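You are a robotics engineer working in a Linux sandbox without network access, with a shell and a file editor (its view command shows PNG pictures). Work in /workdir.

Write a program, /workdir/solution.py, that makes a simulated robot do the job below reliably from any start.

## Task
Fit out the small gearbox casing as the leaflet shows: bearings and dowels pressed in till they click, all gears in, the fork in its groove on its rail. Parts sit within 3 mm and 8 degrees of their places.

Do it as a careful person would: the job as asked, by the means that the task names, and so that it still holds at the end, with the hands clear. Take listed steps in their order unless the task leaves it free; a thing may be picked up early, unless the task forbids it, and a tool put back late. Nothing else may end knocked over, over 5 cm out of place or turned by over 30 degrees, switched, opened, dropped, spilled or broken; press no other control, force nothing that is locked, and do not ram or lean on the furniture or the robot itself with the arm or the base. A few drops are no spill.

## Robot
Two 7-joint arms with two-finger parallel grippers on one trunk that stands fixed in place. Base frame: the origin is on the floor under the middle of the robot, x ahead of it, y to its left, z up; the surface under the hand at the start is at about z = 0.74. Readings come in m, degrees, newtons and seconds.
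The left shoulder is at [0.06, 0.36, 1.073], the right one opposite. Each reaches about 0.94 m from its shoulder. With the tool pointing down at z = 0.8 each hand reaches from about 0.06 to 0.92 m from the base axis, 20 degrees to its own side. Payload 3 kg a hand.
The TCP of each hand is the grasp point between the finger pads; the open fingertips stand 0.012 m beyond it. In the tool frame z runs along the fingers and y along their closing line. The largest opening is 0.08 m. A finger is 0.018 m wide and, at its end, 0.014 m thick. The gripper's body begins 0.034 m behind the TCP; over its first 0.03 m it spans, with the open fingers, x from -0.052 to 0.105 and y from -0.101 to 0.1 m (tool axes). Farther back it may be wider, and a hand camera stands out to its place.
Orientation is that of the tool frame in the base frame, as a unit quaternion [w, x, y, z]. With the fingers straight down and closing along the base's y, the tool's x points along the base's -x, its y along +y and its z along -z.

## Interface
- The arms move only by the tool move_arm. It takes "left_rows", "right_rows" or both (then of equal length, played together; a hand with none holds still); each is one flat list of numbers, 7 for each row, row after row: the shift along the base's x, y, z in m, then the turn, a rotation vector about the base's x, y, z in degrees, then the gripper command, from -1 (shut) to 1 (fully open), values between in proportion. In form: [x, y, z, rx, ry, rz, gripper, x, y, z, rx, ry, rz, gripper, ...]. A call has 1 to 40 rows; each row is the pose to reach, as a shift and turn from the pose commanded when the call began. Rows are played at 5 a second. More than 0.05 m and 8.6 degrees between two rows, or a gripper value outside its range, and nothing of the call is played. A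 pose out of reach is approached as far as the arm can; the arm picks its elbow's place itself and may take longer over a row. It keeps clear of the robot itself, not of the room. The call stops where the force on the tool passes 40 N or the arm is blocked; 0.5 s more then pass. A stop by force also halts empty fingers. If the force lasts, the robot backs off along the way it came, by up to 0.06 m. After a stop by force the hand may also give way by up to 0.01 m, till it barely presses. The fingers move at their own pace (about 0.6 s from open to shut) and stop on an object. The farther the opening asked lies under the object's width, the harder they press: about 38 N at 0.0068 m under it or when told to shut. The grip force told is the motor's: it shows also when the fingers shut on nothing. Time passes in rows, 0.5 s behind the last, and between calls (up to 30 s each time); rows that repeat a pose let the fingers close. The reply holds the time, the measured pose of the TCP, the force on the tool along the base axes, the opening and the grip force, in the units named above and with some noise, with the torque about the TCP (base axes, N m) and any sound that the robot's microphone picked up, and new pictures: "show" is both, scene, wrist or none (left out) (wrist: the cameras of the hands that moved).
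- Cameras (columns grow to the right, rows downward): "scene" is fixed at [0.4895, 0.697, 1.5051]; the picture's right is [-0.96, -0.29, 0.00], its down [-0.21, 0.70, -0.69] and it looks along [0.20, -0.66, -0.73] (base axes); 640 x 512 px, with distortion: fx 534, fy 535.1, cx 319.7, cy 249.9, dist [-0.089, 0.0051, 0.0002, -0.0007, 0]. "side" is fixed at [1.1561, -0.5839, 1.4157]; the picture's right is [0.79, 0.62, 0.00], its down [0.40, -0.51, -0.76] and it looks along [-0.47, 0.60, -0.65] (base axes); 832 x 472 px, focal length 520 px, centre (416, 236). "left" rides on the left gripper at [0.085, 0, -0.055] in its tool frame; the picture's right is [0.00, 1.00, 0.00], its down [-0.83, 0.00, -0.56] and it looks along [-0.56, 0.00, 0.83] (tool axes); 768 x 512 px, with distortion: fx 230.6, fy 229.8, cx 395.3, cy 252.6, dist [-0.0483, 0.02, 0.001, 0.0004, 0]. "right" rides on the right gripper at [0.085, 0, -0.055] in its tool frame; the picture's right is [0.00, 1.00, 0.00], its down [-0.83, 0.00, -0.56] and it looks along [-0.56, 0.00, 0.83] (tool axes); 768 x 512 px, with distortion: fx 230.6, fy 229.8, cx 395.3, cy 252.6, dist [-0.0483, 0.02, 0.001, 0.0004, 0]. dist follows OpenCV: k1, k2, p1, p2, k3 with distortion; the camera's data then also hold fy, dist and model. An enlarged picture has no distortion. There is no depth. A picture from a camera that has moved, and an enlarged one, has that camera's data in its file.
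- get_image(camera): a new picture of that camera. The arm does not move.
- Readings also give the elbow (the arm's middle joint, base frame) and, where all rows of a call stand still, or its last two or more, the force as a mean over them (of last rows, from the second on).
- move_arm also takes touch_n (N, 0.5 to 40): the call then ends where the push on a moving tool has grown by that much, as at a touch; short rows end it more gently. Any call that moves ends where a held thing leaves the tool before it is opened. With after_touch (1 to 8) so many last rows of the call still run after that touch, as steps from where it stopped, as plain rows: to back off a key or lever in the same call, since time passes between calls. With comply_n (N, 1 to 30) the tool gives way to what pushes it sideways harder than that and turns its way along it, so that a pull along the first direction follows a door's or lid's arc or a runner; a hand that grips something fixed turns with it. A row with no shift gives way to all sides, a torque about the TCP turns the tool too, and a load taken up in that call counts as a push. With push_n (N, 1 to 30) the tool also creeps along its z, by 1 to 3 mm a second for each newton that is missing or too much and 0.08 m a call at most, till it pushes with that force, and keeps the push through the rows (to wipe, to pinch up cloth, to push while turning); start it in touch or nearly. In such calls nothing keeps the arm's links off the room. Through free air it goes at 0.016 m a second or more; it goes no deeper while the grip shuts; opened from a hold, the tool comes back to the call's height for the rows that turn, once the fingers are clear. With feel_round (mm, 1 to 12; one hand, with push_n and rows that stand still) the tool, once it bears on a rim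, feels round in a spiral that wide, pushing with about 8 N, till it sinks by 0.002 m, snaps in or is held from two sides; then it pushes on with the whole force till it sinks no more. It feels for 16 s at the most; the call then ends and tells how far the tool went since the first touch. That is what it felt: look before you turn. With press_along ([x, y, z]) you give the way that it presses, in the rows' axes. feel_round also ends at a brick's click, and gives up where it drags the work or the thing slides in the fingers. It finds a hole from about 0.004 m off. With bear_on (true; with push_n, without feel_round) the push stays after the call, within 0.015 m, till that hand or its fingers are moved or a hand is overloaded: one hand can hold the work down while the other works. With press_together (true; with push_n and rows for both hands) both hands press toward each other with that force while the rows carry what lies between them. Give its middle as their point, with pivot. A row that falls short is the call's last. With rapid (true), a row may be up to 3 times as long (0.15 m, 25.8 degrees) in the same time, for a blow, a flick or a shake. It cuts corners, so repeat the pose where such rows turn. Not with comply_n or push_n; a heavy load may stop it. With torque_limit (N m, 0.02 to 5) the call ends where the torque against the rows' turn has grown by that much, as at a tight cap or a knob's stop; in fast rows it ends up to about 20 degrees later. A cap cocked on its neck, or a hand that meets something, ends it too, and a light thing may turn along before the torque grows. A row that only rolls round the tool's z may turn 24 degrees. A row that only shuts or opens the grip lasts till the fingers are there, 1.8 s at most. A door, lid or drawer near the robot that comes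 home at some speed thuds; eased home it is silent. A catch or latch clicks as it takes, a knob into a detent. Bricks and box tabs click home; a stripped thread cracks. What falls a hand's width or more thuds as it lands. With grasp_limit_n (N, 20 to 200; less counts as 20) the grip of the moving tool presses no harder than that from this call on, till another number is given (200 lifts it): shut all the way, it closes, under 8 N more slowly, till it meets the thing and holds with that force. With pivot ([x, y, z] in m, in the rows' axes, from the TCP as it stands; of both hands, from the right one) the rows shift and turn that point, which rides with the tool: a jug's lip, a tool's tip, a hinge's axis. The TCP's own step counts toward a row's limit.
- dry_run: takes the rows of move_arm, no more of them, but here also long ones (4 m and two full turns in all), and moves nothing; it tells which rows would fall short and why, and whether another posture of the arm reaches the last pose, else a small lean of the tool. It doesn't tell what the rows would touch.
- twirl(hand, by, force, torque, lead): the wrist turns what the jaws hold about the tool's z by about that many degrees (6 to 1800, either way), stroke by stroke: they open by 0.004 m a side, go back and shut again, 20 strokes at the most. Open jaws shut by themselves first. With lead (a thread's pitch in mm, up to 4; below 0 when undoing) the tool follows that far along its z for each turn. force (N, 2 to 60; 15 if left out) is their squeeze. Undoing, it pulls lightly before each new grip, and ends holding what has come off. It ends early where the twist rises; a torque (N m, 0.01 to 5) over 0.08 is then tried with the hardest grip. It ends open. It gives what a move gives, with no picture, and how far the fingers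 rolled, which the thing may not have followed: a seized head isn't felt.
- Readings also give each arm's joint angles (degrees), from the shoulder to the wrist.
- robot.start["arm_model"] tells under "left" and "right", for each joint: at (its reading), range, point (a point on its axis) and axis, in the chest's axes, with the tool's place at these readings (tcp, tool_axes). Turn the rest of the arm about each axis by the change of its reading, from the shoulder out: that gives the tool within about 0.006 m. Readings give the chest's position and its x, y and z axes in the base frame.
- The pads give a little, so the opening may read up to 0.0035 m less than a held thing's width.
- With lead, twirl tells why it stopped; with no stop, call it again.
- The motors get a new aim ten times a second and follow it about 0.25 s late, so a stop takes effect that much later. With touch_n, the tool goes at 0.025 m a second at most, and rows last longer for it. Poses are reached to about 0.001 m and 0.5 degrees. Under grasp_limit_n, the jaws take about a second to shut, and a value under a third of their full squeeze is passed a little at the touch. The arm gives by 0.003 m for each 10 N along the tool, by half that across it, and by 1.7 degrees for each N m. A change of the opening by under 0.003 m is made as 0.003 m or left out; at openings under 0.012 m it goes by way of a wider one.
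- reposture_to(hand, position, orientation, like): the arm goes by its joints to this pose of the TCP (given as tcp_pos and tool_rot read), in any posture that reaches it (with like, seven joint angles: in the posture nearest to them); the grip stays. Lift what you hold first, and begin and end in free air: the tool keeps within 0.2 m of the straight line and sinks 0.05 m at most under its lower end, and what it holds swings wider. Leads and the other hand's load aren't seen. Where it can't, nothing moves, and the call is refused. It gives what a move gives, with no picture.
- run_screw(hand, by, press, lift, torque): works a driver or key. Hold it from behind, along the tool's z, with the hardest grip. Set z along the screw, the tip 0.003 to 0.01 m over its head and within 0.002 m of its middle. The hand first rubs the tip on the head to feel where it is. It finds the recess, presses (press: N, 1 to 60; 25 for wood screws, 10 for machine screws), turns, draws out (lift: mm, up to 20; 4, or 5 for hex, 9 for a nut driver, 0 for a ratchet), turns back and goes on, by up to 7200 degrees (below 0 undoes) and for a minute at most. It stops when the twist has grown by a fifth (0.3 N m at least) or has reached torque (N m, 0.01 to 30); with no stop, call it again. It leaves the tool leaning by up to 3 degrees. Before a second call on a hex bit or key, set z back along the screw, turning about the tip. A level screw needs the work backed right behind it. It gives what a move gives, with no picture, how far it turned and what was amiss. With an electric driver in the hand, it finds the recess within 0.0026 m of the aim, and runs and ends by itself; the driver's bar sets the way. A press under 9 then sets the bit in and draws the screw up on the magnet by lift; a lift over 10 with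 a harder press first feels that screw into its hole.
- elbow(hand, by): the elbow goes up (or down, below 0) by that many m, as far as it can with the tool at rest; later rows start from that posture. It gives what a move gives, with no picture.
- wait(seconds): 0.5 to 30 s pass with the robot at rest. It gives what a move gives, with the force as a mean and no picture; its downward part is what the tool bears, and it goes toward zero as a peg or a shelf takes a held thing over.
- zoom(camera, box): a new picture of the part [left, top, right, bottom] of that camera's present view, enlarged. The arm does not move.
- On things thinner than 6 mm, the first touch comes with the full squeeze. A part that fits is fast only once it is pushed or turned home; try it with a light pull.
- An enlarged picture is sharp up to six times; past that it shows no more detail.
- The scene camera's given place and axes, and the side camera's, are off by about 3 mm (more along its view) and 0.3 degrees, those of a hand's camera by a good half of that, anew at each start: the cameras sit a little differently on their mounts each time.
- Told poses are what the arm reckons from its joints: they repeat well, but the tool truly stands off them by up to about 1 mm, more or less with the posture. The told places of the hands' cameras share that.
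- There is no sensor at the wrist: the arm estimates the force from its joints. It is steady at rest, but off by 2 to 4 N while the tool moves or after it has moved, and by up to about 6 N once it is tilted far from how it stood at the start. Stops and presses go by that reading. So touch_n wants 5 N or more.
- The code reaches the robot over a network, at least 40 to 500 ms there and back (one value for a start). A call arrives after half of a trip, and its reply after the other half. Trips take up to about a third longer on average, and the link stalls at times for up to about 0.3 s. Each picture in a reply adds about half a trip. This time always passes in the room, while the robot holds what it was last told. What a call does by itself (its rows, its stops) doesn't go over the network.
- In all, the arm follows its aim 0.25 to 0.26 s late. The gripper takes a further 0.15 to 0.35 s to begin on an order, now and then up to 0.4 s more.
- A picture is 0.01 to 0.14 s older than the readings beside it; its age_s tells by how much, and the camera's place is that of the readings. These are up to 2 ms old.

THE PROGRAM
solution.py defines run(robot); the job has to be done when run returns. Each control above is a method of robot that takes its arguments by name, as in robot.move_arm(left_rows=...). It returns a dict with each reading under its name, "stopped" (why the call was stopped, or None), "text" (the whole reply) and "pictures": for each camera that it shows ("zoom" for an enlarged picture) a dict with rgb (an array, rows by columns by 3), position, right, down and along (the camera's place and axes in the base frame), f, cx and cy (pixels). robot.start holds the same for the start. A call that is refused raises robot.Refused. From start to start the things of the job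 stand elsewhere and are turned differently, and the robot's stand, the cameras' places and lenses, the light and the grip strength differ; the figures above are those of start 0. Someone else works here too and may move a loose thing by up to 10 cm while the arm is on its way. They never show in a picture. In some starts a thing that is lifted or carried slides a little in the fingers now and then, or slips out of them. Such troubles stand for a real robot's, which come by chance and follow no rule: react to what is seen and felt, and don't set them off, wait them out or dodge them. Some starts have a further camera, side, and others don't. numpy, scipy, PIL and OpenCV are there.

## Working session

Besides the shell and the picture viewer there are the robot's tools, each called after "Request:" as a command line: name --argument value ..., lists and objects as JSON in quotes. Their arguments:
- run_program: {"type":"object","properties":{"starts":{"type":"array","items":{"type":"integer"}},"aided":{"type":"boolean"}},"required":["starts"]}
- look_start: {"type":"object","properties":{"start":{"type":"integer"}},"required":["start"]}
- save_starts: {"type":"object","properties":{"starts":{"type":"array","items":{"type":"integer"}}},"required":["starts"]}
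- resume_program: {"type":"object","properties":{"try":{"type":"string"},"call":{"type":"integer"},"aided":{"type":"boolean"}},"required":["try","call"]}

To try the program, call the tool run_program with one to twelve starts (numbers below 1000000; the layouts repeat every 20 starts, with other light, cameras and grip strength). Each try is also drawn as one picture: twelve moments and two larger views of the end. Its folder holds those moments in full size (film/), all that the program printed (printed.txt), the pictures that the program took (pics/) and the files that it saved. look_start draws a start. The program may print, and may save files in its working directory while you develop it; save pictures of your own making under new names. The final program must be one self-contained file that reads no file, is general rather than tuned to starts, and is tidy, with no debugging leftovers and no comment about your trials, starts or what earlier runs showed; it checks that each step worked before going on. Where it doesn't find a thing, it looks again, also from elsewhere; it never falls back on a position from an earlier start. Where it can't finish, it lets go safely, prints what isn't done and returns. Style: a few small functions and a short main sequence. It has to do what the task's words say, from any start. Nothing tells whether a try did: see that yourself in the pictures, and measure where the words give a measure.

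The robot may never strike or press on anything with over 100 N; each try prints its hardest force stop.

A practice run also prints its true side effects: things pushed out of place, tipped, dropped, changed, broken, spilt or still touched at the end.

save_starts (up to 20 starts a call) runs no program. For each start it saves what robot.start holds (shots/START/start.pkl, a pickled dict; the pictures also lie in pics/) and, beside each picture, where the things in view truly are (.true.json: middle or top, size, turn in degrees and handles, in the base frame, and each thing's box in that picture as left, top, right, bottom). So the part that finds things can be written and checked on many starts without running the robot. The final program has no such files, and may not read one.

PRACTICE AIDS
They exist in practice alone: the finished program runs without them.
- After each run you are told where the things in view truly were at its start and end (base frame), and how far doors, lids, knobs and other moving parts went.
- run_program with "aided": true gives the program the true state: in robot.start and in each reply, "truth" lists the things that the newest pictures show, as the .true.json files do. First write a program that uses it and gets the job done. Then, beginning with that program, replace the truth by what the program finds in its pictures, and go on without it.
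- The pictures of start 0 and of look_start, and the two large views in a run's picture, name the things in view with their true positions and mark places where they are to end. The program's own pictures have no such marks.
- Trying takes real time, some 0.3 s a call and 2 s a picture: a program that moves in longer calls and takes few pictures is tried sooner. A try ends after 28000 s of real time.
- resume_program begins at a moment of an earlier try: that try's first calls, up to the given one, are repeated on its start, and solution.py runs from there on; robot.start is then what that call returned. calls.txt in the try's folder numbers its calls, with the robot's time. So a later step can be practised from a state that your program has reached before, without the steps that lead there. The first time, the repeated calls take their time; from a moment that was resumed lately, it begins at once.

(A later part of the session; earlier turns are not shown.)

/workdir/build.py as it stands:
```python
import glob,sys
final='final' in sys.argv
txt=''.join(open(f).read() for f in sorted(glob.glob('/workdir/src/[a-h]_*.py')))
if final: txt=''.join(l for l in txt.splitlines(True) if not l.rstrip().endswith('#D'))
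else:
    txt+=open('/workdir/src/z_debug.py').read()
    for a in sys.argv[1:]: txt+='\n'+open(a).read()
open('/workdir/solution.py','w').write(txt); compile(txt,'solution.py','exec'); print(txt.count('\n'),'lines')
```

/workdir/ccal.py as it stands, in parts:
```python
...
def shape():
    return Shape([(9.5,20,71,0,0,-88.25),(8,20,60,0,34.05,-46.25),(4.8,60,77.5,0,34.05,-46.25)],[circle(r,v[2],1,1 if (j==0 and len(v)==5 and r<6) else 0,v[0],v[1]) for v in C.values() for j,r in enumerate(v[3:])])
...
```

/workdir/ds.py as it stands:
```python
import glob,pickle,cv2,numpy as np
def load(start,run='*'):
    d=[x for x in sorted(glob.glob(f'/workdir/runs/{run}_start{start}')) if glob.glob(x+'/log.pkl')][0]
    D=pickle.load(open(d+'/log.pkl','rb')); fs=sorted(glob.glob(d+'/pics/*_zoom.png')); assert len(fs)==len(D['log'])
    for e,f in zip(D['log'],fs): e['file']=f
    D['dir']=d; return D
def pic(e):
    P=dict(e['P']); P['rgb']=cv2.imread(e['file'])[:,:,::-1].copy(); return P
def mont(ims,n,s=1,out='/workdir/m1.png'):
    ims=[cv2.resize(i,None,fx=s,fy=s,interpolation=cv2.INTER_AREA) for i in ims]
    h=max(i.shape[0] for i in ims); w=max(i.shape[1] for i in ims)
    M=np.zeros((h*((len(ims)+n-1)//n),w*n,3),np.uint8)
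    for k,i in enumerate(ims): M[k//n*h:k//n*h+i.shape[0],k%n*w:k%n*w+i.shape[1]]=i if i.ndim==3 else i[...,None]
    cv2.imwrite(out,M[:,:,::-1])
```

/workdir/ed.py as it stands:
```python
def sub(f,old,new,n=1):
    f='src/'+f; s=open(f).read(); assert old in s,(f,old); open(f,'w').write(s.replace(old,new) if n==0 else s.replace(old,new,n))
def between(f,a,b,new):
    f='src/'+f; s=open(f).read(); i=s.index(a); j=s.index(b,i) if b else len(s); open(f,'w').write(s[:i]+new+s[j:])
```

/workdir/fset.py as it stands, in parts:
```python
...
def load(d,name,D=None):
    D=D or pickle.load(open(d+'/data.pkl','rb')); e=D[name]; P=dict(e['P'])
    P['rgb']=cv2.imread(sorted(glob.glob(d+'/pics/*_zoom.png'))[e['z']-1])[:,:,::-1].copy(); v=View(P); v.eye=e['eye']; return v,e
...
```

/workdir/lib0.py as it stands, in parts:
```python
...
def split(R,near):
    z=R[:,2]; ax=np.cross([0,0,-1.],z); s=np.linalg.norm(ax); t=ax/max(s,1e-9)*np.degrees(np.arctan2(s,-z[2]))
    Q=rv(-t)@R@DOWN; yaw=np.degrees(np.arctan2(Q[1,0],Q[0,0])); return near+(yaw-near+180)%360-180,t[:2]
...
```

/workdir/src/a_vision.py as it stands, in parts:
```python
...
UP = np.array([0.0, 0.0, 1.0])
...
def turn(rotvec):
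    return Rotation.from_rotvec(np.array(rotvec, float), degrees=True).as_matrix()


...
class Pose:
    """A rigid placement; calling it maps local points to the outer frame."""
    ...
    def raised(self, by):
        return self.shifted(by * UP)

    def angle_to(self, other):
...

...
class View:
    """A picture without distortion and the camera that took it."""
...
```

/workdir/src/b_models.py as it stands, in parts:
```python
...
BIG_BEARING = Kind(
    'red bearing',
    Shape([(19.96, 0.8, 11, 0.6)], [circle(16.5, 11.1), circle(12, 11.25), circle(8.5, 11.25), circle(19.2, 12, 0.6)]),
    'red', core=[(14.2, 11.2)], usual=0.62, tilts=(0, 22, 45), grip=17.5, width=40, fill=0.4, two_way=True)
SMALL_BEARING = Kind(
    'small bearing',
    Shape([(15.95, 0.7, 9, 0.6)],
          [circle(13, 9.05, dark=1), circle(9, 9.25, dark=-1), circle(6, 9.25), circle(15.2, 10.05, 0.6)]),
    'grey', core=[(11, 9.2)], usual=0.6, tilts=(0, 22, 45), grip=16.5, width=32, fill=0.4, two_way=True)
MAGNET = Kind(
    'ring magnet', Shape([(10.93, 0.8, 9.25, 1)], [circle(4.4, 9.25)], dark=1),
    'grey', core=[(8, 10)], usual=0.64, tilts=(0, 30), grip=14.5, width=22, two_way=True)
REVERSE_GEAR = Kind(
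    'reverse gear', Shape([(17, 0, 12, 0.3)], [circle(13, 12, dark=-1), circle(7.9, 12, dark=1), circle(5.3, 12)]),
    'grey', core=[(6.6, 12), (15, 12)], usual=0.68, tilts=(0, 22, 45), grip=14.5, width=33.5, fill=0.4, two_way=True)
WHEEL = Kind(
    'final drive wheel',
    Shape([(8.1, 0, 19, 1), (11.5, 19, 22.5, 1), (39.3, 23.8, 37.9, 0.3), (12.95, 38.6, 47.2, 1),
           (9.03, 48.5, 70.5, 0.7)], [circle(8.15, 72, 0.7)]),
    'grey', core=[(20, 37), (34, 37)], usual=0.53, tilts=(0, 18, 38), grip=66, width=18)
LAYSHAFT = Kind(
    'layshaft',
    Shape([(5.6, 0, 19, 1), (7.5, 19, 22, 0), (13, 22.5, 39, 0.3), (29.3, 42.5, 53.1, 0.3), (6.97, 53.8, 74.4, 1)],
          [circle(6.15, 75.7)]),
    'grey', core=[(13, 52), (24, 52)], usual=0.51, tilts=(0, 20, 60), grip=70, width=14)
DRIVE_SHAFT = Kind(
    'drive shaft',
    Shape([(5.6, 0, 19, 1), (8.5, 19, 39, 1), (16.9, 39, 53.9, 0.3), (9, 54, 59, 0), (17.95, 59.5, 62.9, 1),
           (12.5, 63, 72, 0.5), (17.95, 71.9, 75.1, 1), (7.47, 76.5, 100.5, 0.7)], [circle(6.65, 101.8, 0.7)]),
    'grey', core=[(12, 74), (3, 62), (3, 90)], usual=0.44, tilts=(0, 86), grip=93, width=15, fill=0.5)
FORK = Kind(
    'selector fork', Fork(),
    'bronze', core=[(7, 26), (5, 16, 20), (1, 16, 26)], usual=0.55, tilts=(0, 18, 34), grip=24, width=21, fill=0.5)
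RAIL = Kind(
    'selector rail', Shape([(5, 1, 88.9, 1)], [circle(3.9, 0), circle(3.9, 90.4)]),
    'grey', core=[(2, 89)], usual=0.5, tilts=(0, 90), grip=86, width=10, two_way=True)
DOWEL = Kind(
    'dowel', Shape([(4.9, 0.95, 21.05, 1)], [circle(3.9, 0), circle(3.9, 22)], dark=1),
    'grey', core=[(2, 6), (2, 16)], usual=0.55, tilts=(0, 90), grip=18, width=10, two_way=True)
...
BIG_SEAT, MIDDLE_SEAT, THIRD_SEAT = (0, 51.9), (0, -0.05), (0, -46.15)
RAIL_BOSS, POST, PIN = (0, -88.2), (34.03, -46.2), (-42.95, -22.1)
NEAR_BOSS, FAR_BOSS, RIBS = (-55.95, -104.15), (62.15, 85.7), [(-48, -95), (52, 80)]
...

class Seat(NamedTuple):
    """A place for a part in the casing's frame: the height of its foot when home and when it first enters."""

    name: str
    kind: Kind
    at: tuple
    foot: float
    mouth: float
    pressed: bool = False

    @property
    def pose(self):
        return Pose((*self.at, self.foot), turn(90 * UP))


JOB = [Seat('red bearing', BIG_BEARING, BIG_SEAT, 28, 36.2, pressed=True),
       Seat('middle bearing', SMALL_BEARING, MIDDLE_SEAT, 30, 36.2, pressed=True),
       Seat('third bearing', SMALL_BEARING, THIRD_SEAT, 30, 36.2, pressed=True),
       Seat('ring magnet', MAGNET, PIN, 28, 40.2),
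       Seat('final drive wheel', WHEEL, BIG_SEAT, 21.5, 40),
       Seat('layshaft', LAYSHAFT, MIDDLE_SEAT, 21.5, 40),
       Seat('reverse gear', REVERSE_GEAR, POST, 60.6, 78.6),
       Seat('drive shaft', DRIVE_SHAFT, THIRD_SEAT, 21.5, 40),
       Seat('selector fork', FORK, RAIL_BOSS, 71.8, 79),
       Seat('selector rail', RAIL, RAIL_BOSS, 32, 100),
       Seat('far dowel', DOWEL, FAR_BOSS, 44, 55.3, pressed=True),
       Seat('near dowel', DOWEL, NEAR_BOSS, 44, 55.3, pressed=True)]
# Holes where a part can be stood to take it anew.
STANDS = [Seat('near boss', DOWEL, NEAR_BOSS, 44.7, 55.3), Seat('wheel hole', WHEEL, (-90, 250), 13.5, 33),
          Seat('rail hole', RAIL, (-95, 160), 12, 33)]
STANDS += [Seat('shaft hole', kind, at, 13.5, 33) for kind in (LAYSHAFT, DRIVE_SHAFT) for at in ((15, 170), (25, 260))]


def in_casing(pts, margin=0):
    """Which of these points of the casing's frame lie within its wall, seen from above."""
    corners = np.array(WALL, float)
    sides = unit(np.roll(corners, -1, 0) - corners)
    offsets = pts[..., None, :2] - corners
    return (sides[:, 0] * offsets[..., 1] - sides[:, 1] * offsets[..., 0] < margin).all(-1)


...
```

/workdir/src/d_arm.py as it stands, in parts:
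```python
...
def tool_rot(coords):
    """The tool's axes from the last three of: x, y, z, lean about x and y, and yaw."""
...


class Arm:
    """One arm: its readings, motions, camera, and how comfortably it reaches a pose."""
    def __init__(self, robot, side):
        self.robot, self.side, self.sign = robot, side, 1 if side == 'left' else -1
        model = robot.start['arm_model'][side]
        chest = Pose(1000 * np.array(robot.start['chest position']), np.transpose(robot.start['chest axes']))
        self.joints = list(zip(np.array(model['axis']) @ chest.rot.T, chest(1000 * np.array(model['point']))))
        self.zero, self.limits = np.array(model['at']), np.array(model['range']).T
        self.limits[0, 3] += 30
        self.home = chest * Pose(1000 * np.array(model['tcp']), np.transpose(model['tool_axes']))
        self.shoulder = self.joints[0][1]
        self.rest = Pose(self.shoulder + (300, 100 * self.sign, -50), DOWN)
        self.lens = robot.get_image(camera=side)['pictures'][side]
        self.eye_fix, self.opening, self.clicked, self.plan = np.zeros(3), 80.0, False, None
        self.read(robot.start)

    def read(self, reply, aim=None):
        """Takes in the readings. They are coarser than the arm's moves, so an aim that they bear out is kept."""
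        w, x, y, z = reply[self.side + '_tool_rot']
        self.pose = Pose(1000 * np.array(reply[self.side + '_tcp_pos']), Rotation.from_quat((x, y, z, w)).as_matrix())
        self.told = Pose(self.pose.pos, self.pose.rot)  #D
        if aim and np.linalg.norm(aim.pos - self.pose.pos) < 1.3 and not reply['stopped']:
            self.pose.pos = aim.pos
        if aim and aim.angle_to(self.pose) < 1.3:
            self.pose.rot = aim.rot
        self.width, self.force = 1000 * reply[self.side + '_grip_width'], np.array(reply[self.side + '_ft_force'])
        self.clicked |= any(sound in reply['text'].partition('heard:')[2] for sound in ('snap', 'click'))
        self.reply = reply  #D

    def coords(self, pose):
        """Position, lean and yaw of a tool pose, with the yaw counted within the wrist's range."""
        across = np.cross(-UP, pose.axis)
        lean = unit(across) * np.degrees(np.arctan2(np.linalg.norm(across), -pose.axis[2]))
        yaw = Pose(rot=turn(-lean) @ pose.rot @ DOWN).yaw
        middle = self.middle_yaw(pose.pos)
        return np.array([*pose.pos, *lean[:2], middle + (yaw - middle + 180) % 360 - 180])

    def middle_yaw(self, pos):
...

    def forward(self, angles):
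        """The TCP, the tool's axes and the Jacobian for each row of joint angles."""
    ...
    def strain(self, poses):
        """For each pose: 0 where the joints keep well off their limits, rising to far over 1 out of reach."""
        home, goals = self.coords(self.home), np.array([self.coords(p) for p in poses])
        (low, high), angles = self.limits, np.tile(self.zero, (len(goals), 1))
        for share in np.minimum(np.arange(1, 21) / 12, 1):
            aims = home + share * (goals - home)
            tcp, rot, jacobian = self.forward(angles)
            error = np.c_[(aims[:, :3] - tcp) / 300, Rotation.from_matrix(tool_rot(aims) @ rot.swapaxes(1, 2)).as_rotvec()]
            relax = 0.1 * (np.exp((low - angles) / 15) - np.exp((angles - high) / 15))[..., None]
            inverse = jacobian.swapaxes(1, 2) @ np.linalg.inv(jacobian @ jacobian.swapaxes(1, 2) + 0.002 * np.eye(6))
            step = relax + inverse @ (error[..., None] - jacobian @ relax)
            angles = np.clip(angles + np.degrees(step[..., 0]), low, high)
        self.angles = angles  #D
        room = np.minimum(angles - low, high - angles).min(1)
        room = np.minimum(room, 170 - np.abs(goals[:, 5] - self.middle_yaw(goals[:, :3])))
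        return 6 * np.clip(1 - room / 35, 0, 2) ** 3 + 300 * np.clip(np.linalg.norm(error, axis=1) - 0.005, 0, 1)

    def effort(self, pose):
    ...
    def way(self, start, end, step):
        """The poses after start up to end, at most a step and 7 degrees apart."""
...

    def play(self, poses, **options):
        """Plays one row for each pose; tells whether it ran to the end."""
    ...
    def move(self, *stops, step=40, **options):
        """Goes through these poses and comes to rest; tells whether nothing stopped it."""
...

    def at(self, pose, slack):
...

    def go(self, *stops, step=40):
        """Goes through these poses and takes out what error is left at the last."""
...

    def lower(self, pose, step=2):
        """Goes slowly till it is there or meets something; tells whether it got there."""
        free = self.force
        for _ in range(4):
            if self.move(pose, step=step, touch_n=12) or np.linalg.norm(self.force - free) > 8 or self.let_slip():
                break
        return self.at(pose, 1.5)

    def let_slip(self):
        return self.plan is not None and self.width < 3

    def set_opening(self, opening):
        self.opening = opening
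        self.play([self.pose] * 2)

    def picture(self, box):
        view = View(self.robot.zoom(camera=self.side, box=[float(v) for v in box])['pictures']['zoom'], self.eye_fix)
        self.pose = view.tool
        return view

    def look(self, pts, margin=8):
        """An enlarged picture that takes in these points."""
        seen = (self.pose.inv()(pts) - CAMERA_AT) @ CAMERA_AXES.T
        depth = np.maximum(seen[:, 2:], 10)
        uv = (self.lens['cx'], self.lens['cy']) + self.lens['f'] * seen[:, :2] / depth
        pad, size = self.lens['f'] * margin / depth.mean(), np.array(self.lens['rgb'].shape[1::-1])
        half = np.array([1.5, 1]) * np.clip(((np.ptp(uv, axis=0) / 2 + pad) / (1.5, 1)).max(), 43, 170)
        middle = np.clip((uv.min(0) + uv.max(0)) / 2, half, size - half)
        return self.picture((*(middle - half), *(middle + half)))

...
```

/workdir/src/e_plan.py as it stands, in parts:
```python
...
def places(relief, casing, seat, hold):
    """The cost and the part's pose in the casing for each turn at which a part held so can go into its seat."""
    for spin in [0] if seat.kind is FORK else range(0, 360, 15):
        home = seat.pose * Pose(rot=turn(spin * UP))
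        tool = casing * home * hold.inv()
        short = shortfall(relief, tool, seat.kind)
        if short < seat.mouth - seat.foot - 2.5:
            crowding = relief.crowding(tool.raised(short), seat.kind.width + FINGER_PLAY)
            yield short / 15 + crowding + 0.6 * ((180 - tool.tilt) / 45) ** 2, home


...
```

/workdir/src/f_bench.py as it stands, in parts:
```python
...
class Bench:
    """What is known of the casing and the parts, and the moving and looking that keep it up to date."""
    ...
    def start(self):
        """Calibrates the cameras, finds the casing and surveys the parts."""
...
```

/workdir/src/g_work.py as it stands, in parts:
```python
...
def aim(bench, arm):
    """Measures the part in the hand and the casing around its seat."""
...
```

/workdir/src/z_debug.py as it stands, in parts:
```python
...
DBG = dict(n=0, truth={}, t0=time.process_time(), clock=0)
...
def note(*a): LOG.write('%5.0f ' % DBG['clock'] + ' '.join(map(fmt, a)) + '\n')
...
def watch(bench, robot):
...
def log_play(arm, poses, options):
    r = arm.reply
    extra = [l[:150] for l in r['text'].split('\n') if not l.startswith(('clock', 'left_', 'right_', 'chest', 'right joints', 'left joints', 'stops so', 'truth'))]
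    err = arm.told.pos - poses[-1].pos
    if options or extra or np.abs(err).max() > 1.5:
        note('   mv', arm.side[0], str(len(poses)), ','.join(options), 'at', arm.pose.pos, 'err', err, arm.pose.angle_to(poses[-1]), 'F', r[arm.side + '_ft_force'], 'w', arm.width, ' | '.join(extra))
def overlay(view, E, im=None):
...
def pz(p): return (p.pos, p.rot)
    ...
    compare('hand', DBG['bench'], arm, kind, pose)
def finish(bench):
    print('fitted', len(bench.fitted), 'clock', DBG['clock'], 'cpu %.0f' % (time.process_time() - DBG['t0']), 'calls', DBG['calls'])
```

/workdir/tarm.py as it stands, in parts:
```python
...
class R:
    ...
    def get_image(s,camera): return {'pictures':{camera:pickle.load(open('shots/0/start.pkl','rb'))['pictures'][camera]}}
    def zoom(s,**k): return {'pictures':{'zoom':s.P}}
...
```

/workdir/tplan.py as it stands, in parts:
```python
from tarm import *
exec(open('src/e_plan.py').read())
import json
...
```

```bash
cd /workdir; cp -r src src_v2; cat > e1.py <<'E'
from ed import *
# ---- arm
between('d_arm.py',"        self.lens = robot.get_image","    def coords(",'''        self.lens = robot.get_image(camera=side)['pictures'][side]
        self.biases = [View(self.lens).tool.pos - 1000 * np.array(robot.start[side + '_tcp_pos'])]
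        self.eye_fix, self.opening, self.clicked, self.plan, self.shunned = np.zeros(3), 80.0, False, None, []
        self.read(robot.start)

    def read(self, reply, aim=None):
        """Takes in the readings. They are coarser than the arm's moves, so an aim that they bear out is kept."""
        own = {name.removeprefix(self.side + '_'): value for name, value in reply.items()}
        self.told, self.angles, self.force = 1000 * np.array(own['tcp_pos']), own['joint angles'], own['ft_force']
        self.width, self.squeeze = 1000 * own['grip_width'], own['grasp_force']
        self.pose = Pose(self.told + np.median(self.biases[-9:], 0),
                         Rotation.from_quat(np.roll(own['tool_rot'], -1)).as_matrix())
        if aim and np.linalg.norm(aim.pos - self.pose.pos) < 1 and not reply['stopped']:
            self.pose.pos = aim.pos
        if aim and aim.angle_to(self.pose) < 1.3:
            self.pose.rot = aim.rot
        if aim and 'out of reach' in reply['text']:
            self.shunned.append(aim)
        self.clicked |= any(sound in reply['text'].partition('heard:')[2] for sound in ('snap', 'click'))
        self.reply = reply  #D

''')
sub('d_arm.py',"        self.angles = angles  #D\n","        self.solved = angles  #D\n")
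sub('d_arm.py','''        return 6 * np.clip(1 - room / 35, 0, 2) ** 3 + 300 * np.clip(np.linalg.norm(error, axis=1) - 0.005, 0, 1)
''','''        failed = sum(np.linalg.norm((goals - self.coords(p)) / (3, 3, 3, 0.5, 0.5, 1.5), axis=1) < 30 for p in self.shunned)
        return 6 * np.clip(1 - room / 35, 0, 2) ** 3 + 300 * np.clip(np.linalg.norm(error, axis=1) - 0.005, 0, 1) + failed
''')
between('d_arm.py',"    def lower(","    def let_slip",'''    def twisted(self):
        return abs(self.angles[2]) > 70 or abs(self.angles[4]) > 90

    def untwist(self):
        """Goes by the joints to the rest pose, in a plain posture."""
        like = [-18, -40, 0, 162, 0, 58, -18]
        orientation = np.roll(Rotation.from_matrix(self.rest.rot).as_quat(), 1)
        self.read(self.robot.reposture_to(hand=self.side, position=(self.rest.pos / 1000).tolist(),
                                          orientation=orientation.tolist(), like=like))
        note('untwisted', self.side, self.angles)  #D

    def lower(self, pose, step=2):
        """Goes slowly till it is there or meets something; tells whether it got there."""
        free = self.force
        for _ in range(4):
            before = self.pose
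            if self.move(pose, step=step, touch_n=12) or self.at(before, 1.5) or self.let_slip():
                break
            if np.linalg.norm(np.subtract(self.force, free)) > 8:
                break
        return self.at(pose, 1.5)

''')
between('d_arm.py',"    def set_opening(","    def look(",'''    def set_opening(self, opening):
        """Opens or shuts the fingers and waits till they are there."""
        self.opening = opening
        for _ in range(3):
            self.play([self.pose] * 2)
            if abs(self.width - opening) < 2.5 or opening == 0 and self.squeeze > 15:
                break

    def picture(self, box):
        view = View(self.robot.zoom(camera=self.side, box=[float(v) for v in box])['pictures']['zoom'], self.eye_fix)
        self.pose = view.tool
        self.biases.append(view.tool.pos - self.told)
        return view

''')
# ---- seats
between('b_models.py',"class Seat(","def in_casing",'''class Seat(NamedTuple):
    """A place for a part in the casing's frame.

    The part's foot enters at the mouth's height and comes to rest at the foot's. A press fit goes further in from there.
    """

    name: str
    kind: Kind
    at: tuple
    foot: float
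    mouth: float
    press: float = 0

    @property
    def pose(self):
        return Pose((*self.at, self.foot), turn(90 * UP))


JOB = [Seat('red bearing', BIG_BEARING, BIG_SEAT, 28.7, 36.2, press=0.7),
       Seat('middle bearing', SMALL_BEARING, MIDDLE_SEAT, 30.7, 36.2, press=0.7),
       Seat('third bearing', SMALL_BEARING, THIRD_SEAT, 30.7, 36.2, press=0.7),
       Seat('ring magnet', MAGNET, PIN, 28, 40.2),
       Seat('final drive wheel', WHEEL, BIG_SEAT, 21.5, 40),
       Seat('layshaft', LAYSHAFT, MIDDLE_SEAT, 21.5, 40),
       Seat('reverse gear', REVERSE_GEAR, POST, 60.6, 78.6),
       Seat('drive shaft', DRIVE_SHAFT, THIRD_SEAT, 21.5, 40),
       Seat('selector fork', FORK, RAIL_BOSS, 71.8, 79),
       Seat('selector rail', RAIL, RAIL_BOSS, 32, 100),
       Seat('far dowel', DOWEL, FAR_BOSS, 49.3, 55.3, press=3.3),
       Seat('near dowel', DOWEL, NEAR_BOSS, 49.3, 55.3, press=3.3)]
# Holes where a part can be stood to take it anew.
STANDS = [Seat('near boss', DOWEL, NEAR_BOSS, 49.3, 55.3), Seat('wheel hole', WHEEL, (-90, 250), 13.5, 33),
          Seat('rail hole', RAIL, (-95, 160), 12, 33)]
STANDS += [Seat('shaft hole', kind, at, 13.5, 33) for kind in (LAYSHAFT, DRIVE_SHAFT) for at in ((15, 170), (25, 260))]


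''')
sub('e_plan.py',"        if short < seat.mouth - seat.foot - 2.5:","        if seat.mouth - seat.foot - short > np.clip(seat.kind.shape.height / 5, 2.5, 5):")
sub('z_debug.py',"    err = arm.told.pos - poses[-1].pos\n","    err = arm.told + np.median(arm.biases[-9:], 0) - poses[-1].pos\n    DBG.setdefault('moves', []).append((DBG['clock'], arm.side, [pz(p) for p in poses], arm.angles, list(options)))\n")
sub('z_debug.py',"'w', arm.width, ' | '.join(extra))","'w', arm.width, 'g', arm.squeeze, 'q', str([round(a) for a in arm.angles]).replace(' ', ''), ' | '.join(extra))")
sub('z_debug.py',"def finish(bench):\n","def finish(bench):\n    pickle.dump(DBG['moves'], open('moves.pkl', 'wb'))\n")
sub('z_debug.py',"'stops so', 'truth'","'stops so', 'truth', 'it sank'")
E
python e1.py; grep -n "pressed" src/*.py; python - <<'E'
import pickle,numpy as np
for n in (0,3,7,12):
    s=pickle.load(open(f'/workdir/shots/{n}/start.pkl','rb'))
    print(s['left_joint angles'],s['right_joint angles'],s['arm_model']['right']['range'][6],s['arm_model']['left']['range'][6],s['chest position'],s['arm_model']['left']['point'][0])
E
```

```text
src/h_main.py:4:    """Tries till the seat has its part, pressed home where it has to be; tells whether it has."""
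src/h_main.py:13:                if seat.pressed:
[19.4, -7.2, 5.5, 136.2, 0.9, 51.0, 24.3] [5.2, -3.4, 3.0, 118.1, 0.2, 65.3, 8.1] [-209.0, 119.0] [-209.0, 119.0] [0.0, 0.0, 1.0729] [0.06, 0.36, 0.0]
[5.8, -6.7, 4.2, 129.1, 0.6, 57.6, 9.6] [7.6, -15.3, 9.4, 139.0, 3.0, 56.2, 15.0] [-209.0, 119.0] [-209.0, 119.0] [0.0001, -0.0, 1.0732] [0.06, 0.36, 0.0]
[34.9, -10.9, 7.9, 133.5, 1.8, 57.2, 41.7] [5.7, -22.9, 5.1, 151.5, 2.6, 51.5, 8.7] [-209.0, 119.0] [-209.0, 119.0] [0.0, 0.0002, 1.0729] [0.06, 0.36, 0.0]
[2.9, -17.5, 3.7, 142.3, 1.4, 55.1, 5.7] [10.8, -5.7, 5.4, 123.9, 0.6, 61.8, 15.9] [-209.0, 119.0] [-209.0, 119.0] [-0.0001, -0.0001, 1.073] [0.06, 0.36, 0.0]
```

```bash
cd /workdir; cat > solution.py <<'E'
import numpy as np, time
def show(tag, r):
    print('---', tag, r['clock'], r['left_tcp_pos'], r['left_tool_rot'], r['left_joint angles'], [l[:200] for l in r['text'].split('\n') if 'reach' in l or 'stopped' in l])
def run(robot):
    r = robot.wait(seconds=0.5); show('wait', r)
    r = robot.move_arm(left_rows=[0, 0, 0.04, 0, 0, 0, -1, 0, 0, 0.08, 0, 0, 0, -1, 0, 0, 0.12, 0, 0, 0, -1]); show('up', r)
    for pos, ori, like in (([0.36, 0.46, 1.023], [0, 0, 1, 0], [-18, -40, 0, 162, 0, 58, -18]), ([0.36, 0.46, 1.023], [0, 0, 1, 0], None), ([0.5, 0.36, 1.1], [0, 0, 1, 0], [0, -10, 0, 125, 0, 62, 0]),
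                           ([0.5, 0.36, 1.0], r['left_tool_rot'], [0, -10, 0, 125, 0, 62, -160])):
        try:
            r = robot.reposture_to(hand='left', position=pos, orientation=ori, **({'like': like} if like else {})); show('rep', r)
            break
        except robot.Refused as e:
            print('refused', pos, like, e)
E
```

```text
(no output)
```

Request:
resume_program --try "014_start29" --call 145

```text
start 29: the program ran to its end; ended at 319 s after 6 calls; force stops 0; side effects: gc final is still touched; picture: runs/017_start29/film.png
truly, at the start (base frame, m): ring magnet middle [0.415, 0.006, 0.757], turned 88.0 degrees; final drive wheel middle [0.377, 0.405, 0.788], turned -30.0 degrees; two-gear layshaft middle [0.385, 0.145, 0.789], turned 103.0 degrees; reverse gear middle [0.593, -0.108, 0.758], turned -96.0 degrees; grooved drive shaft middle [0.519, 0.448, 0.79], turned -155.0 degrees; bronze selector fork middle [0.548, -0.236, 0.754], turned -103.0 degrees; selector rail middle [0.43, 0.265, 0.797], turned -90.0 degrees; red-sealed bearing middle [0.51, -0.07, 0.758], turned -90.0 degrees; small sealed bearing middle [0.408, -0.098, 0.757], turned 77.0 degrees; small sealed bearing middle [0.455, -0.09, 0.757], turned -90.0 degrees; locating dowel middle [0.599, -0.17, 0.757], turned 162.0 degrees; locating dowel middle [0.456, -0.199, 0.757], turned 73.0 degrees; casing parts board middle [0.49, 0.1, 0.756], turned -90.0 degrees; small gearbox casing middle [0.523, 0.101, 0.785], turned -90.0 degrees; gearbox leaflet middle [0.804, 0.03, 0.873], turned -89.0 degrees; blue work shorts middle [0.91, 0.475, 0.773], its own corners (two of the hem, then the upper outer ends) [[0.858, 0.483, 0.741], [0.863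, 0.366, 0.741], [0.972, 0.352, 0.743], [0.999, 0.502, 0.743]], the middle of its top edge [0.927, 0.397, 0.741], 18% lying open
truly, at the end (base frame, m): ring magnet middle [0.482, 0.083, 0.773], turned 88.0 degrees; final drive wheel middle [0.49, 0.215, 0.877], turned -31.0 degrees; two-gear layshaft middle [0.385, 0.145, 0.789], turned 103.0 degrees; reverse gear middle [0.593, -0.108, 0.758], turned -96.0 degrees; grooved drive shaft middle [0.519, 0.448, 0.79], turned -155.0 degrees; bronze selector fork middle [0.548, -0.236, 0.754], turned -103.0 degrees; selector rail middle [0.43, 0.265, 0.797], turned -90.0 degrees; red-sealed bearing middle [0.525, 0.157, 0.774], turned 135.0 degrees; small sealed bearing middle [0.525, 0.105, 0.775], turned 17.0 degrees; small sealed bearing middle [0.525, 0.059, 0.775], turned -135.0 degrees; locating dowel middle [0.599, -0.17, 0.757], turned 162.0 degrees; locating dowel middle [0.456, -0.199, 0.757], turned 73.0 degrees; casing parts board middle [0.49, 0.1, 0.756], turned -90.0 degrees; small gearbox casing middle [0.523, 0.101, 0.785], turned -90.0 degrees; gearbox leaflet middle [0.804, 0.03, 0.873], turned -89.0 degrees
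--- wait 316.7 [0.4878, 0.2151, 0.9039] [-0.003, 0.985, 0.137, 0.108] [-122.9, -22.9, 137.8, 119.5, -162.7, -33.1, 20.9] []
--- up 317.6 [0.4879, 0.2152, 0.9052] [-0.003, 0.985, 0.137, 0.108] [-122.8, -22.8, 137.6, 119.4, -162.8, -33.3, 20.9] ['left hand out of reach, approached as far as the arm can: row 1 (row 1: joint 5, 6 at its end (1 is at the shoulder); short by 0.039 m and 0.0 degrees)']
refused [0.36, 0.46, 1.023] [-18, -40, 0, 162, 0, 58, -18] it found no way there; nothing moved
refused [0.36, 0.46, 1.023] None it found no way there; nothing moved
refused [0.5, 0.36, 1.1] [0, -10, 0, 125, 0, 62, 0] it found no way there; nothing moved
refused [0.5, 0.36, 1.0] [0, -10, 0, 125, 0, 62, -160] it found no way there; nothing moved
```

```bash
cd /workdir; cat > x2.py <<'E'
def run(robot):
    bench = Bench(robot); watch(bench, robot)
    rng = np.random.default_rng(int(robot.start['left_tcp_pos'][0] * 1e4))
    for arm in bench.arms: arm.go(arm.rest)
    data = []
    for arm in bench.arms:
        for k in range(22):
            pos = np.array([rng.uniform(360, 560), arm.sign * rng.uniform(-80, 460), rng.uniform(890, 950)])
            yaw = arm.middle_yaw(pos) + rng.uniform(-135, 135)
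            lean = rng.uniform(-14, 14, 2) * (k % 2)
            goal = Pose(pos, tool_rot([0, 0, 0, *lean, yaw]))
            P = arm.way(arm.pose, goal, 40)
            for i in range(0, len(P), 6):
                q0 = arm.angles; p0 = arm.pose
                arm.play(P[i:i + 6]); short = 'out of reach' in arm.reply['text']
                data.append((arm.side, q0, pz(p0), [pz(p) for p in P[i:i + 6]], arm.angles, short))
                if short: break
            note(arm.side, pos, yaw, lean, arm.angles, short)
            if short or abs(arm.angles[4]) > 100:
                try:
                    arm.move(arm.pose.raised(60)); arm.untwist()
                except robot.Refused as e: note('refused')
        arm.move(arm.rest)
    pickle.dump((robot.start['arm_model'], robot.start['chest position'], robot.start['chest axes'], data), open('ik.pkl', 'wb'))
E
python build.py x2.py
```

```text
1503 lines
```

Request:
run_program --starts '[19,0,9,3]' --aided true

```text
start 19: the program ran to its end; ended at 251 s after 127 calls; force stops 0; side effects: none; picture: runs/018_start19/film.png
truly, at the start (base frame, m): ring magnet middle [0.412, -0.097, 0.757], turned 46.0 degrees; final drive wheel middle [0.379, 0.263, 0.787], turned 59.0 degrees; two-gear layshaft middle [0.54, 0.125, 0.791], turned -90.0 degrees; reverse gear middle [0.575, -0.22, 0.758], turned -90.0 degrees; grooved drive shaft middle [0.496, 0.285, 0.79], turned -58.0 degrees; bronze selector fork middle [0.456, -0.403, 0.751], turned 35.0 degrees; selector rail middle [0.43, 0.115, 0.797], turned -90.0 degrees; red-sealed bearing middle [0.507, -0.235, 0.758], turned -19.0 degrees; small sealed bearing middle [0.393, -0.192, 0.757], turned -17.0 degrees; small sealed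 bearing middle [0.443, -0.248, 0.757], turned 52.0 degrees; locating dowel middle [0.602, -0.309, 0.757], turned 63.0 degrees; locating dowel middle [0.51, -0.33, 0.757], turned -111.0 degrees; casing parts board middle [0.49, -0.05, 0.756], turned -90.0 degrees; small gearbox casing middle [0.523, -0.049, 0.785], turned -90.0 degrees; gearbox leaflet middle [0.828, -0.108, 0.873], turned -100.0 degrees
truly, at the end (base frame, m): ring magnet middle [0.412, -0.097, 0.757], turned 46.0 degrees; final drive wheel middle [0.379, 0.263, 0.787], turned 59.0 degrees; two-gear layshaft middle [0.54, 0.125, 0.791], turned -90.0 degrees; reverse gear middle [0.575, -0.22, 0.758], turned -90.0 degrees; grooved drive shaft middle [0.496, 0.285, 0.79], turned -58.0 degrees; bronze selector fork middle [0.456, -0.403, 0.751], turned 35.0 degrees; selector rail middle [0.43, 0.115, 0.797], turned -90.0 degrees; red-sealed bearing middle [0.507, -0.235, 0.758], turned -19.0 degrees; small sealed bearing middle [0.393, -0.192, 0.757], turned -17.0 degrees; small sealed bearing middle [0.443, -0.248, 0.757], turned 52.0 degrees; locating dowel middle [0.602, -0.309, 0.757], turned 63.0 degrees; locating dowel middle [0.51, -0.33, 0.757], turned -111.0 degrees

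start 0: the program ran to its end; ended at 258 s after 135 calls; force stops 0; side effects: none; picture: runs/018_start0/film.png
truly, at the start (base frame, m): ring magnet middle [0.613, -0.002, 0.757], turned -132.0 degrees; final drive wheel middle [0.685, 0.373, 0.772], turned 78.0 degrees; two-gear layshaft middle [0.74, 0.175, 0.791], turned -90.0 degrees; reverse gear middle [0.775, -0.17, 0.758], turned -90.0 degrees; grooved drive shaft middle [0.75, 0.265, 0.804], turned -90.0 degrees; bronze selector fork middle [0.717, -0.356, 0.751], turned 147.0 degrees; selector rail middle [0.63, 0.165, 0.797], turned -90.0 degrees; red-sealed bearing middle [0.599, -0.138, 0.758], turned -170.0 degrees; small sealed bearing middle [0.597, -0.081, 0.757], turned 162.0 degrees; small sealed bearing middle [0.655, -0.19, 0.757], turned -90.0 degrees; locating dowel middle [0.777, -0.377, 0.745], turned -57.0 degrees; locating dowel middle [0.63, -0.348, 0.745], turned -17.0 degrees; casing parts board middle [0.69, 0.0, 0.756], turned -90.0 degrees; small gearbox casing middle [0.723, 0.001, 0.785], turned -90.0 degrees
truly, at the end (base frame, m): ring magnet middle [0.613, -0.002, 0.757], turned -132.0 degrees; final drive wheel middle [0.685, 0.373, 0.772], turned 78.0 degrees; two-gear layshaft middle [0.74, 0.175, 0.791], turned -90.0 degrees; reverse gear middle [0.775, -0.17, 0.758], turned -90.0 degrees; grooved drive shaft middle [0.75, 0.265, 0.804], turned -90.0 degrees; bronze selector fork middle [0.717, -0.356, 0.751], turned 147.0 degrees; selector rail middle [0.63, 0.165, 0.797], turned -90.0 degrees; red-sealed bearing middle [0.599, -0.138, 0.758], turned -170.0 degrees; small sealed bearing middle [0.597, -0.081, 0.757], turned 162.0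 degrees; small sealed bearing middle [0.655, -0.19, 0.757], turned -90.0 degrees; locating dowel middle [0.777, -0.377, 0.745], turned -57.0 degrees; locating dowel middle [0.63, -0.348, 0.745], turned -17.0 degrees

start 9: the program ran to its end; ended at 252 s after 147 calls; force stops 0; side effects: none; picture: runs/018_start9/film.png
truly, at the start (base frame, m): ring magnet middle [0.415, 0.006, 0.757], turned 88.0 degrees; final drive wheel middle [0.377, 0.405, 0.788], turned -30.0 degrees; two-gear layshaft middle [0.385, 0.145, 0.789], turned 103.0 degrees; reverse gear middle [0.593, -0.108, 0.758], turned -96.0 degrees; grooved drive shaft middle [0.519, 0.448, 0.79], turned -155.0 degrees; bronze selector fork middle [0.548, -0.236, 0.754], turned -103.0 degrees; selector rail middle [0.43, 0.265, 0.797], turned -90.0 degrees; red-sealed bearing middle [0.51, -0.07, 0.758], turned -90.0 degrees; small sealed bearing middle [0.408, -0.098, 0.757], turned 77.0 degrees; small sealed bearing middle [0.455, -0.09, 0.757], turned -90.0 degrees; locating dowel middle [0.599, -0.17, 0.757], turned 162.0 degrees; locating dowel middle [0.456, -0.199, 0.757], turned 73.0 degrees; casing parts board middle [0.49, 0.1, 0.756], turned -90.0 degrees; small gearbox casing middle [0.523, 0.101, 0.785], turned -90.0 degrees; gearbox leaflet middle [0.804, 0.03, 0.873], turned -89.0 degrees
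truly, at the end (base frame, m): ring magnet middle [0.415, 0.006, 0.757], turned 88.0 degrees; final drive wheel middle [0.377, 0.405, 0.788], turned -30.0 degrees; two-gear layshaft middle [0.385, 0.145, 0.789], turned 103.0 degrees; reverse gear middle [0.593, -0.108, 0.758], turned -96.0 degrees; grooved drive shaft middle [0.519, 0.448, 0.79], turned -155.0 degrees; bronze selector fork middle [0.548, -0.236, 0.754], turned -103.0 degrees; selector rail middle [0.43, 0.265, 0.797], turned -90.0 degrees; red-sealed bearing middle [0.51, -0.07, 0.758], turned -90.0 degrees; small sealed bearing middle [0.408, -0.098, 0.757], turned 77.0 degrees; small sealed bearing middle [0.455, -0.09, 0.757], turned -90.0 degrees; locating dowel middle [0.599, -0.17, 0.757], turned 162.0 degrees; locating dowel middle [0.456, -0.199, 0.757], turned 73.0 degrees; casing parts board middle [0.49, 0.1, 0.756], turned -90.0 degrees

start 3: the program ran to its end; ended at 268 s after 142 calls; force stops 0; side effects: none; picture: runs/018_start3/film.png
truly, at the start (base frame, m): ring magnet middle [0.566, 0.124, 0.757], turned -66.0 degrees; final drive wheel middle [0.585, 0.305, 0.789], turned -90.0 degrees; two-gear layshaft middle [0.69, 0.225, 0.791], turned -90.0 degrees; reverse gear middle [0.722, -0.138, 0.758], turned 2.0 degrees; grooved drive shaft middle [0.645, 0.404, 0.79], turned 117.0 degrees; bronze selector fork middle [0.741, -0.243, 0.762], turned 170.0 degrees; selector rail middle [0.58, 0.215, 0.797], turned -90.0 degrees; red-sealed bearing middle [0.552, 0.023, 0.758], turned 176.0 degrees; small sealed bearing middle [0.549, -0.08, 0.757], turned -138.0 degrees; small sealed bearing middle [0.657, -0.119, 0.757], turned -52.0 degrees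; locating dowel middle [0.627, -0.354, 0.745], turned 128.0 degrees; locating dowel middle [0.568, -0.298, 0.745], turned -69.0 degrees; casing parts board middle [0.64, 0.05, 0.756], turned -90.0 degrees; small gearbox casing middle [0.673, 0.051, 0.785], turned -90.0 degrees
truly, at the end (base frame, m): ring magnet middle [0.566, 0.124, 0.757], turned -66.0 degrees; final drive wheel middle [0.585, 0.305, 0.789], turned -90.0 degrees; two-gear layshaft middle [0.69, 0.225, 0.791], turned -90.0 degrees; reverse gear middle [0.722, -0.138, 0.758], turned 2.0 degrees; grooved drive shaft middle [0.645, 0.404, 0.79], turned 117.0 degrees; bronze selector fork middle [0.741, -0.243, 0.762], turned 170.0 degrees; selector rail middle [0.58, 0.215, 0.797], turned -90.0 degrees; red-sealed bearing middle [0.552, 0.023, 0.758], turned 176.0 degrees; small sealed bearing middle [0.549, -0.08, 0.757], turned -138.0 degrees; small sealed bearing middle [0.657, -0.119, 0.757], turned -52.0 degrees; locating dowel middle [0.627, -0.354, 0.745], turned 128.0 degrees; locating dowel middle [0.568, -0.298, 0.745], turned -69.0 degrees
```

```bash
cd /workdir; cat runs/018_start9/log.txt | grep -v " mv " | cut -c1-150 | head -50; grep -c refused runs/018_*/log.txt; grep -c True runs/018_*/log.txt; grep untwisted runs/018_*/log.txt | cut -c1-120
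cat > ikfit.py <<'E'
exec(open('/workdir/dev.py').read())
import glob
def note(*a): pass
class R:
    def __init__(s,m,c,a):
        s.start=dict(pickle.load(open('shots/0/start.pkl','rb'))); s.start.update({'arm_model':m,'chest position':c,'chest axes':a})
    def get_image(s,camera): return {'pictures':{camera:s.start['pictures'][camera]}}
D=[]
for f in glob.glob('runs/018_*/ik.pkl'):
    m,c,a,data=pickle.load(open(f,'rb')); r=R(m,c,a); A={k:Arm(r,k) for k in('left','right')}
    D+=[(A[d[0]],)+d[1:] for d in data if not d[5]]
print(len(D))
# nullspace component of the real motion
X=[];
for arm,q0,p0,P,q1,_ in D:
    q=np.array([q0],float); P=[Pose(*p0)]+[Pose(*p) for p in P]
    for a,b in zip(P,P[1:]):
        for s in (0.25,.5,.75,1):
            aim=arm.coords(a)*(1-s)+s*arm.coords(b)
            tcp,rot,J=arm.forward(q); e=np.r_[(aim[:3]-tcp[0])/300,Rotation.from_matrix(tool_rot(aim)@rot[0].T).as_rotvec()]
            q=q+np.degrees(np.linalg.pinv(J[0])@e)
    X.append((q0,q[0],q1,len(P)-1))
err=np.array([x[2]-x[1] for x in X]); print(np.percentile(abs(err),[50,80,95,100],axis=0).round(1))
for x in X[:60:2]: print(np.round(x[0]),np.round(x[2]-x[1]),x[3])
E
python ikfit.py
```

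```text
   12 left (393.6 258.7 910.1) -150.47 (-0.00 -0.00) (40.3 -18.8 -27.1 164.8 -15.5 32.8 -123.0) False
   17 left (530.2 -50.7 914.5) -52.83 (6.2 12.9) (54.4 31.8 -16.7 96.2 12.6 68.0 -19.9) False
   20 left (532.6 109.1 948.9) 8.06 (-0.00 -0.00) (58.8 8.4 -31.0 129.2 6.4 43.5 31.7) False
   26 left (381.5 14.2 905.1) -139.52 (-2.12 5.4) (56.0 4.20 -9.9 140.8 9.6 37.9 -101.3) False
   29 left (509.7 308.2 908.2) -112.13 (0.00 0.00) (33.5 0.20 -27.1 146.1 0.30 33.9 -105.8) False
   32 left (521.3 384.0 940.4) -56.53 (9.6 3.01) (27.8 -1.60 -28.5 141.1 -14.6 44.4 -46.1) False
   35 left (482.8 79.7 937.1) -101.65 (-0.00 0.00) (42.8 4.40 -9.3 135.0 1.00 40.8 -69.1) False
   39 left (456.7 440.6 941.6) -157.30 (11.2 -7.4) (24.5 -17.8 -37.7 158.1 -39.5 32.4 -137.1) False
   43 left (544.3 93.3 890.4) -146.70 (0.00 0.00) (48.7 17.3 -19.7 126.4 9.3 37.9 -124.4) False
   47 left (421.1 72.2 938.6) -71.61 (7.0 6.4) (61.5 1.40 -22.7 136.7 -0.90 51.1 -32.0) False
   52 left (520.0 389.9 943.8) 50.31 (0.00 0.00) (36.6 -4.30 -40.7 143.6 -4.00 39.6 49.4) False
   61 left (457.8 70.1 929.1) -143.26 (0.22 -8.5) (65.0 1.40 -28.3 142.9 -9.2 29.5 -98.9) False
   64 left (377.0 -58.1 940.6) -65.70 (0.00 -0.00) (79.8 7.3 -27.1 131.5 4.90 42.3 -16.5) False
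   66 left (391.1 129.8 913.9) -69.03 (-7.8 -13.4) (63.3 -12.6 -35.1 163.8 -30.4 12.7 -12.2) False
   69 left (470.7 407.8 902.8) -40.05 (0.00 -0.00) (54.4 -10.6 -64.1 153.1 -17.1 32.8 -34.9) False
   72 left (377.1 425.5 914.1) 28.00 (-8.2 -7.2) (20.5 -30.0 -45.5 171.4 -22.5 28.7 26.3) False
   74 left (381.7 270.2 905.6) 20.75 (-0.00 0.00) (37.3 -20.3 -25.7 167.4 -17.1 32.1 48.3) False
   76 left (543.2 139.8 911.4) 49.99 (-2.12 -4.01) (45.0 10.0 -20.4 134.4 7.2 32.0 68.9) False
   82 left (557.5 -59.4 921.7) -70.54 (-0.00 0.00) (39.1 27.0 1.10 103.8 -0.80 48.9 -29.9) False
   86 left (383.6 193.3 922.8) -40.59 (-12.4 -12.3) (34.3 -19.9 -6.4 172.0 14.9 11.4 -26.8) False
   89 left (469.8 210.5 916.9) 6.27 (0.00 -0.00) (15.5 -3.60 4.60 149.2 0.30 34.6 26.2) False
   96 left (506.7 6.9 922.5) -139.74 (-4.47 -7.2) (23.2 12.9 15.0 129.1 -8.0 30.3 -95.8) False
  112 right (420.0 51.7 943.1) 226.51 (0.00 0.00) (59.3 9.7 -10.5 126.7 2.20 43.9 -179.2) False
  124 right (491.4 -245.3 900.6) -48.31 (2.32 12.5) (43.3 5.5 -29.8 138.9 10.8 48.5 54.0) False
  127 right (376.4 -346.3 920.0) 7.93 (-0.00 -0.00) (32.9 -29.7 -37.2 168.9 -28.2 39.1 13.9) False
  131 right (420.2 1.91 896.8) -27.15 (-1.33 6.7) (62.6 12.1 -18.3 130.6 11.0 44.1 63.4) False
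  136 right (476.7 -109.8 917.8) 77.60 (-0.00 0.00) (46.1 3.60 -15.0 139.9 1.70 36.6 -48.1) False
  140 right (497.8 -27.5 908.3) 31.60 (-9.3 10.7) (54.2 20.6 -17.8 115.0 6.1 59.6 1.30) False
  141 right (383.2 40.3 915.5) 43.52 (-0.00 -0.00) (62.2 7.9 -11.1 134.4 2.40 37.7 6.1) False
  146 right (448.9 -241.9 891.2) -59.56 (-10.0 1.42) (43.8 -2.70 -25.3 151.5 -17.1 36.6 92.5) False
  158 right (380.8 15.4 909.5) 201.56 (0.00 0.00) (52.6 5.5 -3.10 138.6 0.50 35.8 -152.6) False
  168 right (365.9 -307.0 911.3) -20.00 (10.5 2.76) (13.1 -24.0 -7.7 170.3 13.2 35.9 15.4) False
  175 right (485.5 -47.8 911.6) 144.11 (0.00 0.00) (36.8 10.1 -0.50 131.6 0.10 38.3 -108.0) False
  184 right (416.0 -242.8 906.3) -62.89 (-5.8 5.0) (31.5 -9.4 -12.6 155.9 -9.3 40.1 89.4) False
  194 right (374.9 76.3 930.4) 147.93 (-0.00 0.00) (54.4 9.5 -0.10 129.0 -0.10 41.6 -93.8) False
  197 right (454.9 -225.9 909.0) 104.46 (-4.93 -1.81) (34.3 -5.5 -15.0 152.6 -11.9 33.3 -75.0) False
  202 right (403.6 -152.3 908.4) 17.44 (0.00 0.00) (33.1 -7.8 -2.00 155.6 -0.40 32.2 14.1) False
  203 right (537.0 -269.9 898.9) 12.95 (-10.2 -2.25) (22.3 6.3 -9.8 139.6 -15.9 35.3 12.7) False
  207 right (430.7 -306.0 894.6) -73.73 (-0.00 0.00) (23.1 -9.9 -16.1 160.7 -5.8 28.8 86.2) False
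  219 right (506.4 -108.3 948.4) 174.45 (-8.7 3.78) (37.5 7.3 -6.7 127.1 -5.6 53.6 -140.3) False
  226 right (411.1 -122.1 902.4) 33.77 (-0.00 -0.00) (38.1 -3.40 -4.10 151.7 -0.80 31.6 1.00) False
  231 right (419.3 -76.7 913.3) 148.23 (-6.1 12.3) (37.5 5.3 -0.10 135.3 3.40 52.8 -113.3) False
  239 right (556.8 -401.0 908.4) -21.43 (0.00 0.00) (22.5 7.4 -26.9 137.3 5.8 36.1 12.5) False
  246 right (518.4 -330.6 904.4) 150.41 (-10.2 5.9) (18.0 4.30 -11.9 139.8 -12.8 43.6 -134.4) False
runs/018_start0/log.txt:0
runs/018_start19/log.txt:0
runs/018_start3/log.txt:0
runs/018_start9/log.txt:0
runs/018_start0/log.txt:0
runs/018_start19/log.txt:0
runs/018_start3/log.txt:0
runs/018_start9/log.txt:0
523
[[ 0.5  0.1  0.5  0.1  0.2  0.2  0.2]
 [ 1.2  0.2  1.2  0.2  0.6  0.3  0.5]
 [ 3.   0.5  3.1  0.3  1.3  0.5  0.9]
 [18.1 22.4 25.2  3.  28.1 16.  15.3]]
[ -8. -41. -11. 163.  -8.  58. -12.] [-0. -0. -0.  0.  0.  0. -0.] 6
[  6.  -3.  12. 147.   1.  36.  33.] [ 0. -0. -0. -0.  0. -0. -0.] 6
[  7.   6.  15. 136.   0.  44. -44.] [ 0.  0.  0. -0. -0.  0.  0.] 6
[   3.   16.   24.  124.   -2.   51. -120.] [-0.  0.  0. -0. -0.  0.  0.] 6
[  -1.   13.   24.  128.   -2.   50. -124.] [ 0. -0. -0.  0.  0. -0. -0.] 6
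[ -5.  -1.  13. 146.   1.  40. -58.] [ 0. -0. -0. -0.  0.  0.  0.] 6
[-17.  -8.   6. 155.   2.  34.   6.] [ 0.  0.  0. -0. -0.  0.  0.] 1
[-16.  -1.  10. 144.  12.  42.  48.] [ 0.  0. -0. -0.  0.  0.  0.] 4
[-16.  -0.  10. 143.  14.  44.  32.] [ 0.  0. -0.  0.  0. -0. -0.] 6
[-14.  -9.   4. 157.   7.  35. -49.] [ 1. -0. -1. -0.  0.  0. -0.] 6
[ -13.  -15.   -2.  166.   -1.   29. -100.] [ 2.  0. -1. -0. -1.  0.  1.] 6
[ 18.   0.  25. 145.  -6.  49. -98.] [ 0. -0. -0.  0. -0. -0. -0.] 6
[ 12.  -1.  20. 146.  -4.  41. -30.] [ 0. -0. -0.  0.  0. -0.  0.] 6
[  8.  -0.  17. 144.  -0.  36.  20.] [ 0. -0. -0.  0.  0.  0. -0.] 6
[  6.   8.  18. 135.  -9.  45. -57.] [ 0. -0.  0. -0.  0.  0. -0.] 6
[   3.   13.   21.  130.  -14.   50. -102.] [-3. -0.  4. -0.  1.  0. -1.] 6
[   5.  -18.   25.  157.   12.   39. -162.] [ 1.  0. -1. -0.  0.  0. -0.] 6
[ 17.  21.  35. 122. -31.  52. -39.] [ 0. -0. -0. -0.  0.  0.  0.] 6
[ 10.   1.  27. 148.  -9.  32.  15.] [ 0. -0. -0.  0.  0. -0.  0.] 6
[  8.  17.  27. 125. -19.  50.  28.] [ 0. -0. -0.  0. -0. -0.  0.] 3
[ -3.   4.  35. 141.  -6.  36. -39.] [ 1. -0. -1.  0.  0. -1. -1.] 6
[  -5.   -8.   23.  158.   -5.   27. -137.] [ 1. -0. -0.  0. -0. -0. -0.] 3
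[   2.   -6.   32.  154.   -0.   31. -106.] [-5.  0.  5. -0. -1.  0.  1.] 6
[  -5.  -12.   28.  153.    5.   43. -113.] [ 2. -0. -2. -0. -0.  0. -0.] 6
[ -15.   -3.   10.  143.   -4.   42. -128.] [ 0. -0. -0.  0.  0. -0.  0.] 3
[-10.  -8.  15. 150.   9.  36. -69.] [-3. -0.  3. -0.  2.  0. -1.] 6
[ -5. -23.  38. 161.  38.  34.  15.] [-1. -0.  1. -0.  1.  0. -0.] 1
[ -8. -23.  25. 164.  27.  35. -25.] [ 1.  0. -1. -0. -1.  0. -0.] 6
[-16. -12.   4. 158.   2.  34. -90.] [-1. -0.  2. -0.  0.  0.  0.] 6
[ -6.  -8.  33. 154.  -2.  25. -45.] [ 1.  0. -1.  0.  0. -0. -0.] 6
```

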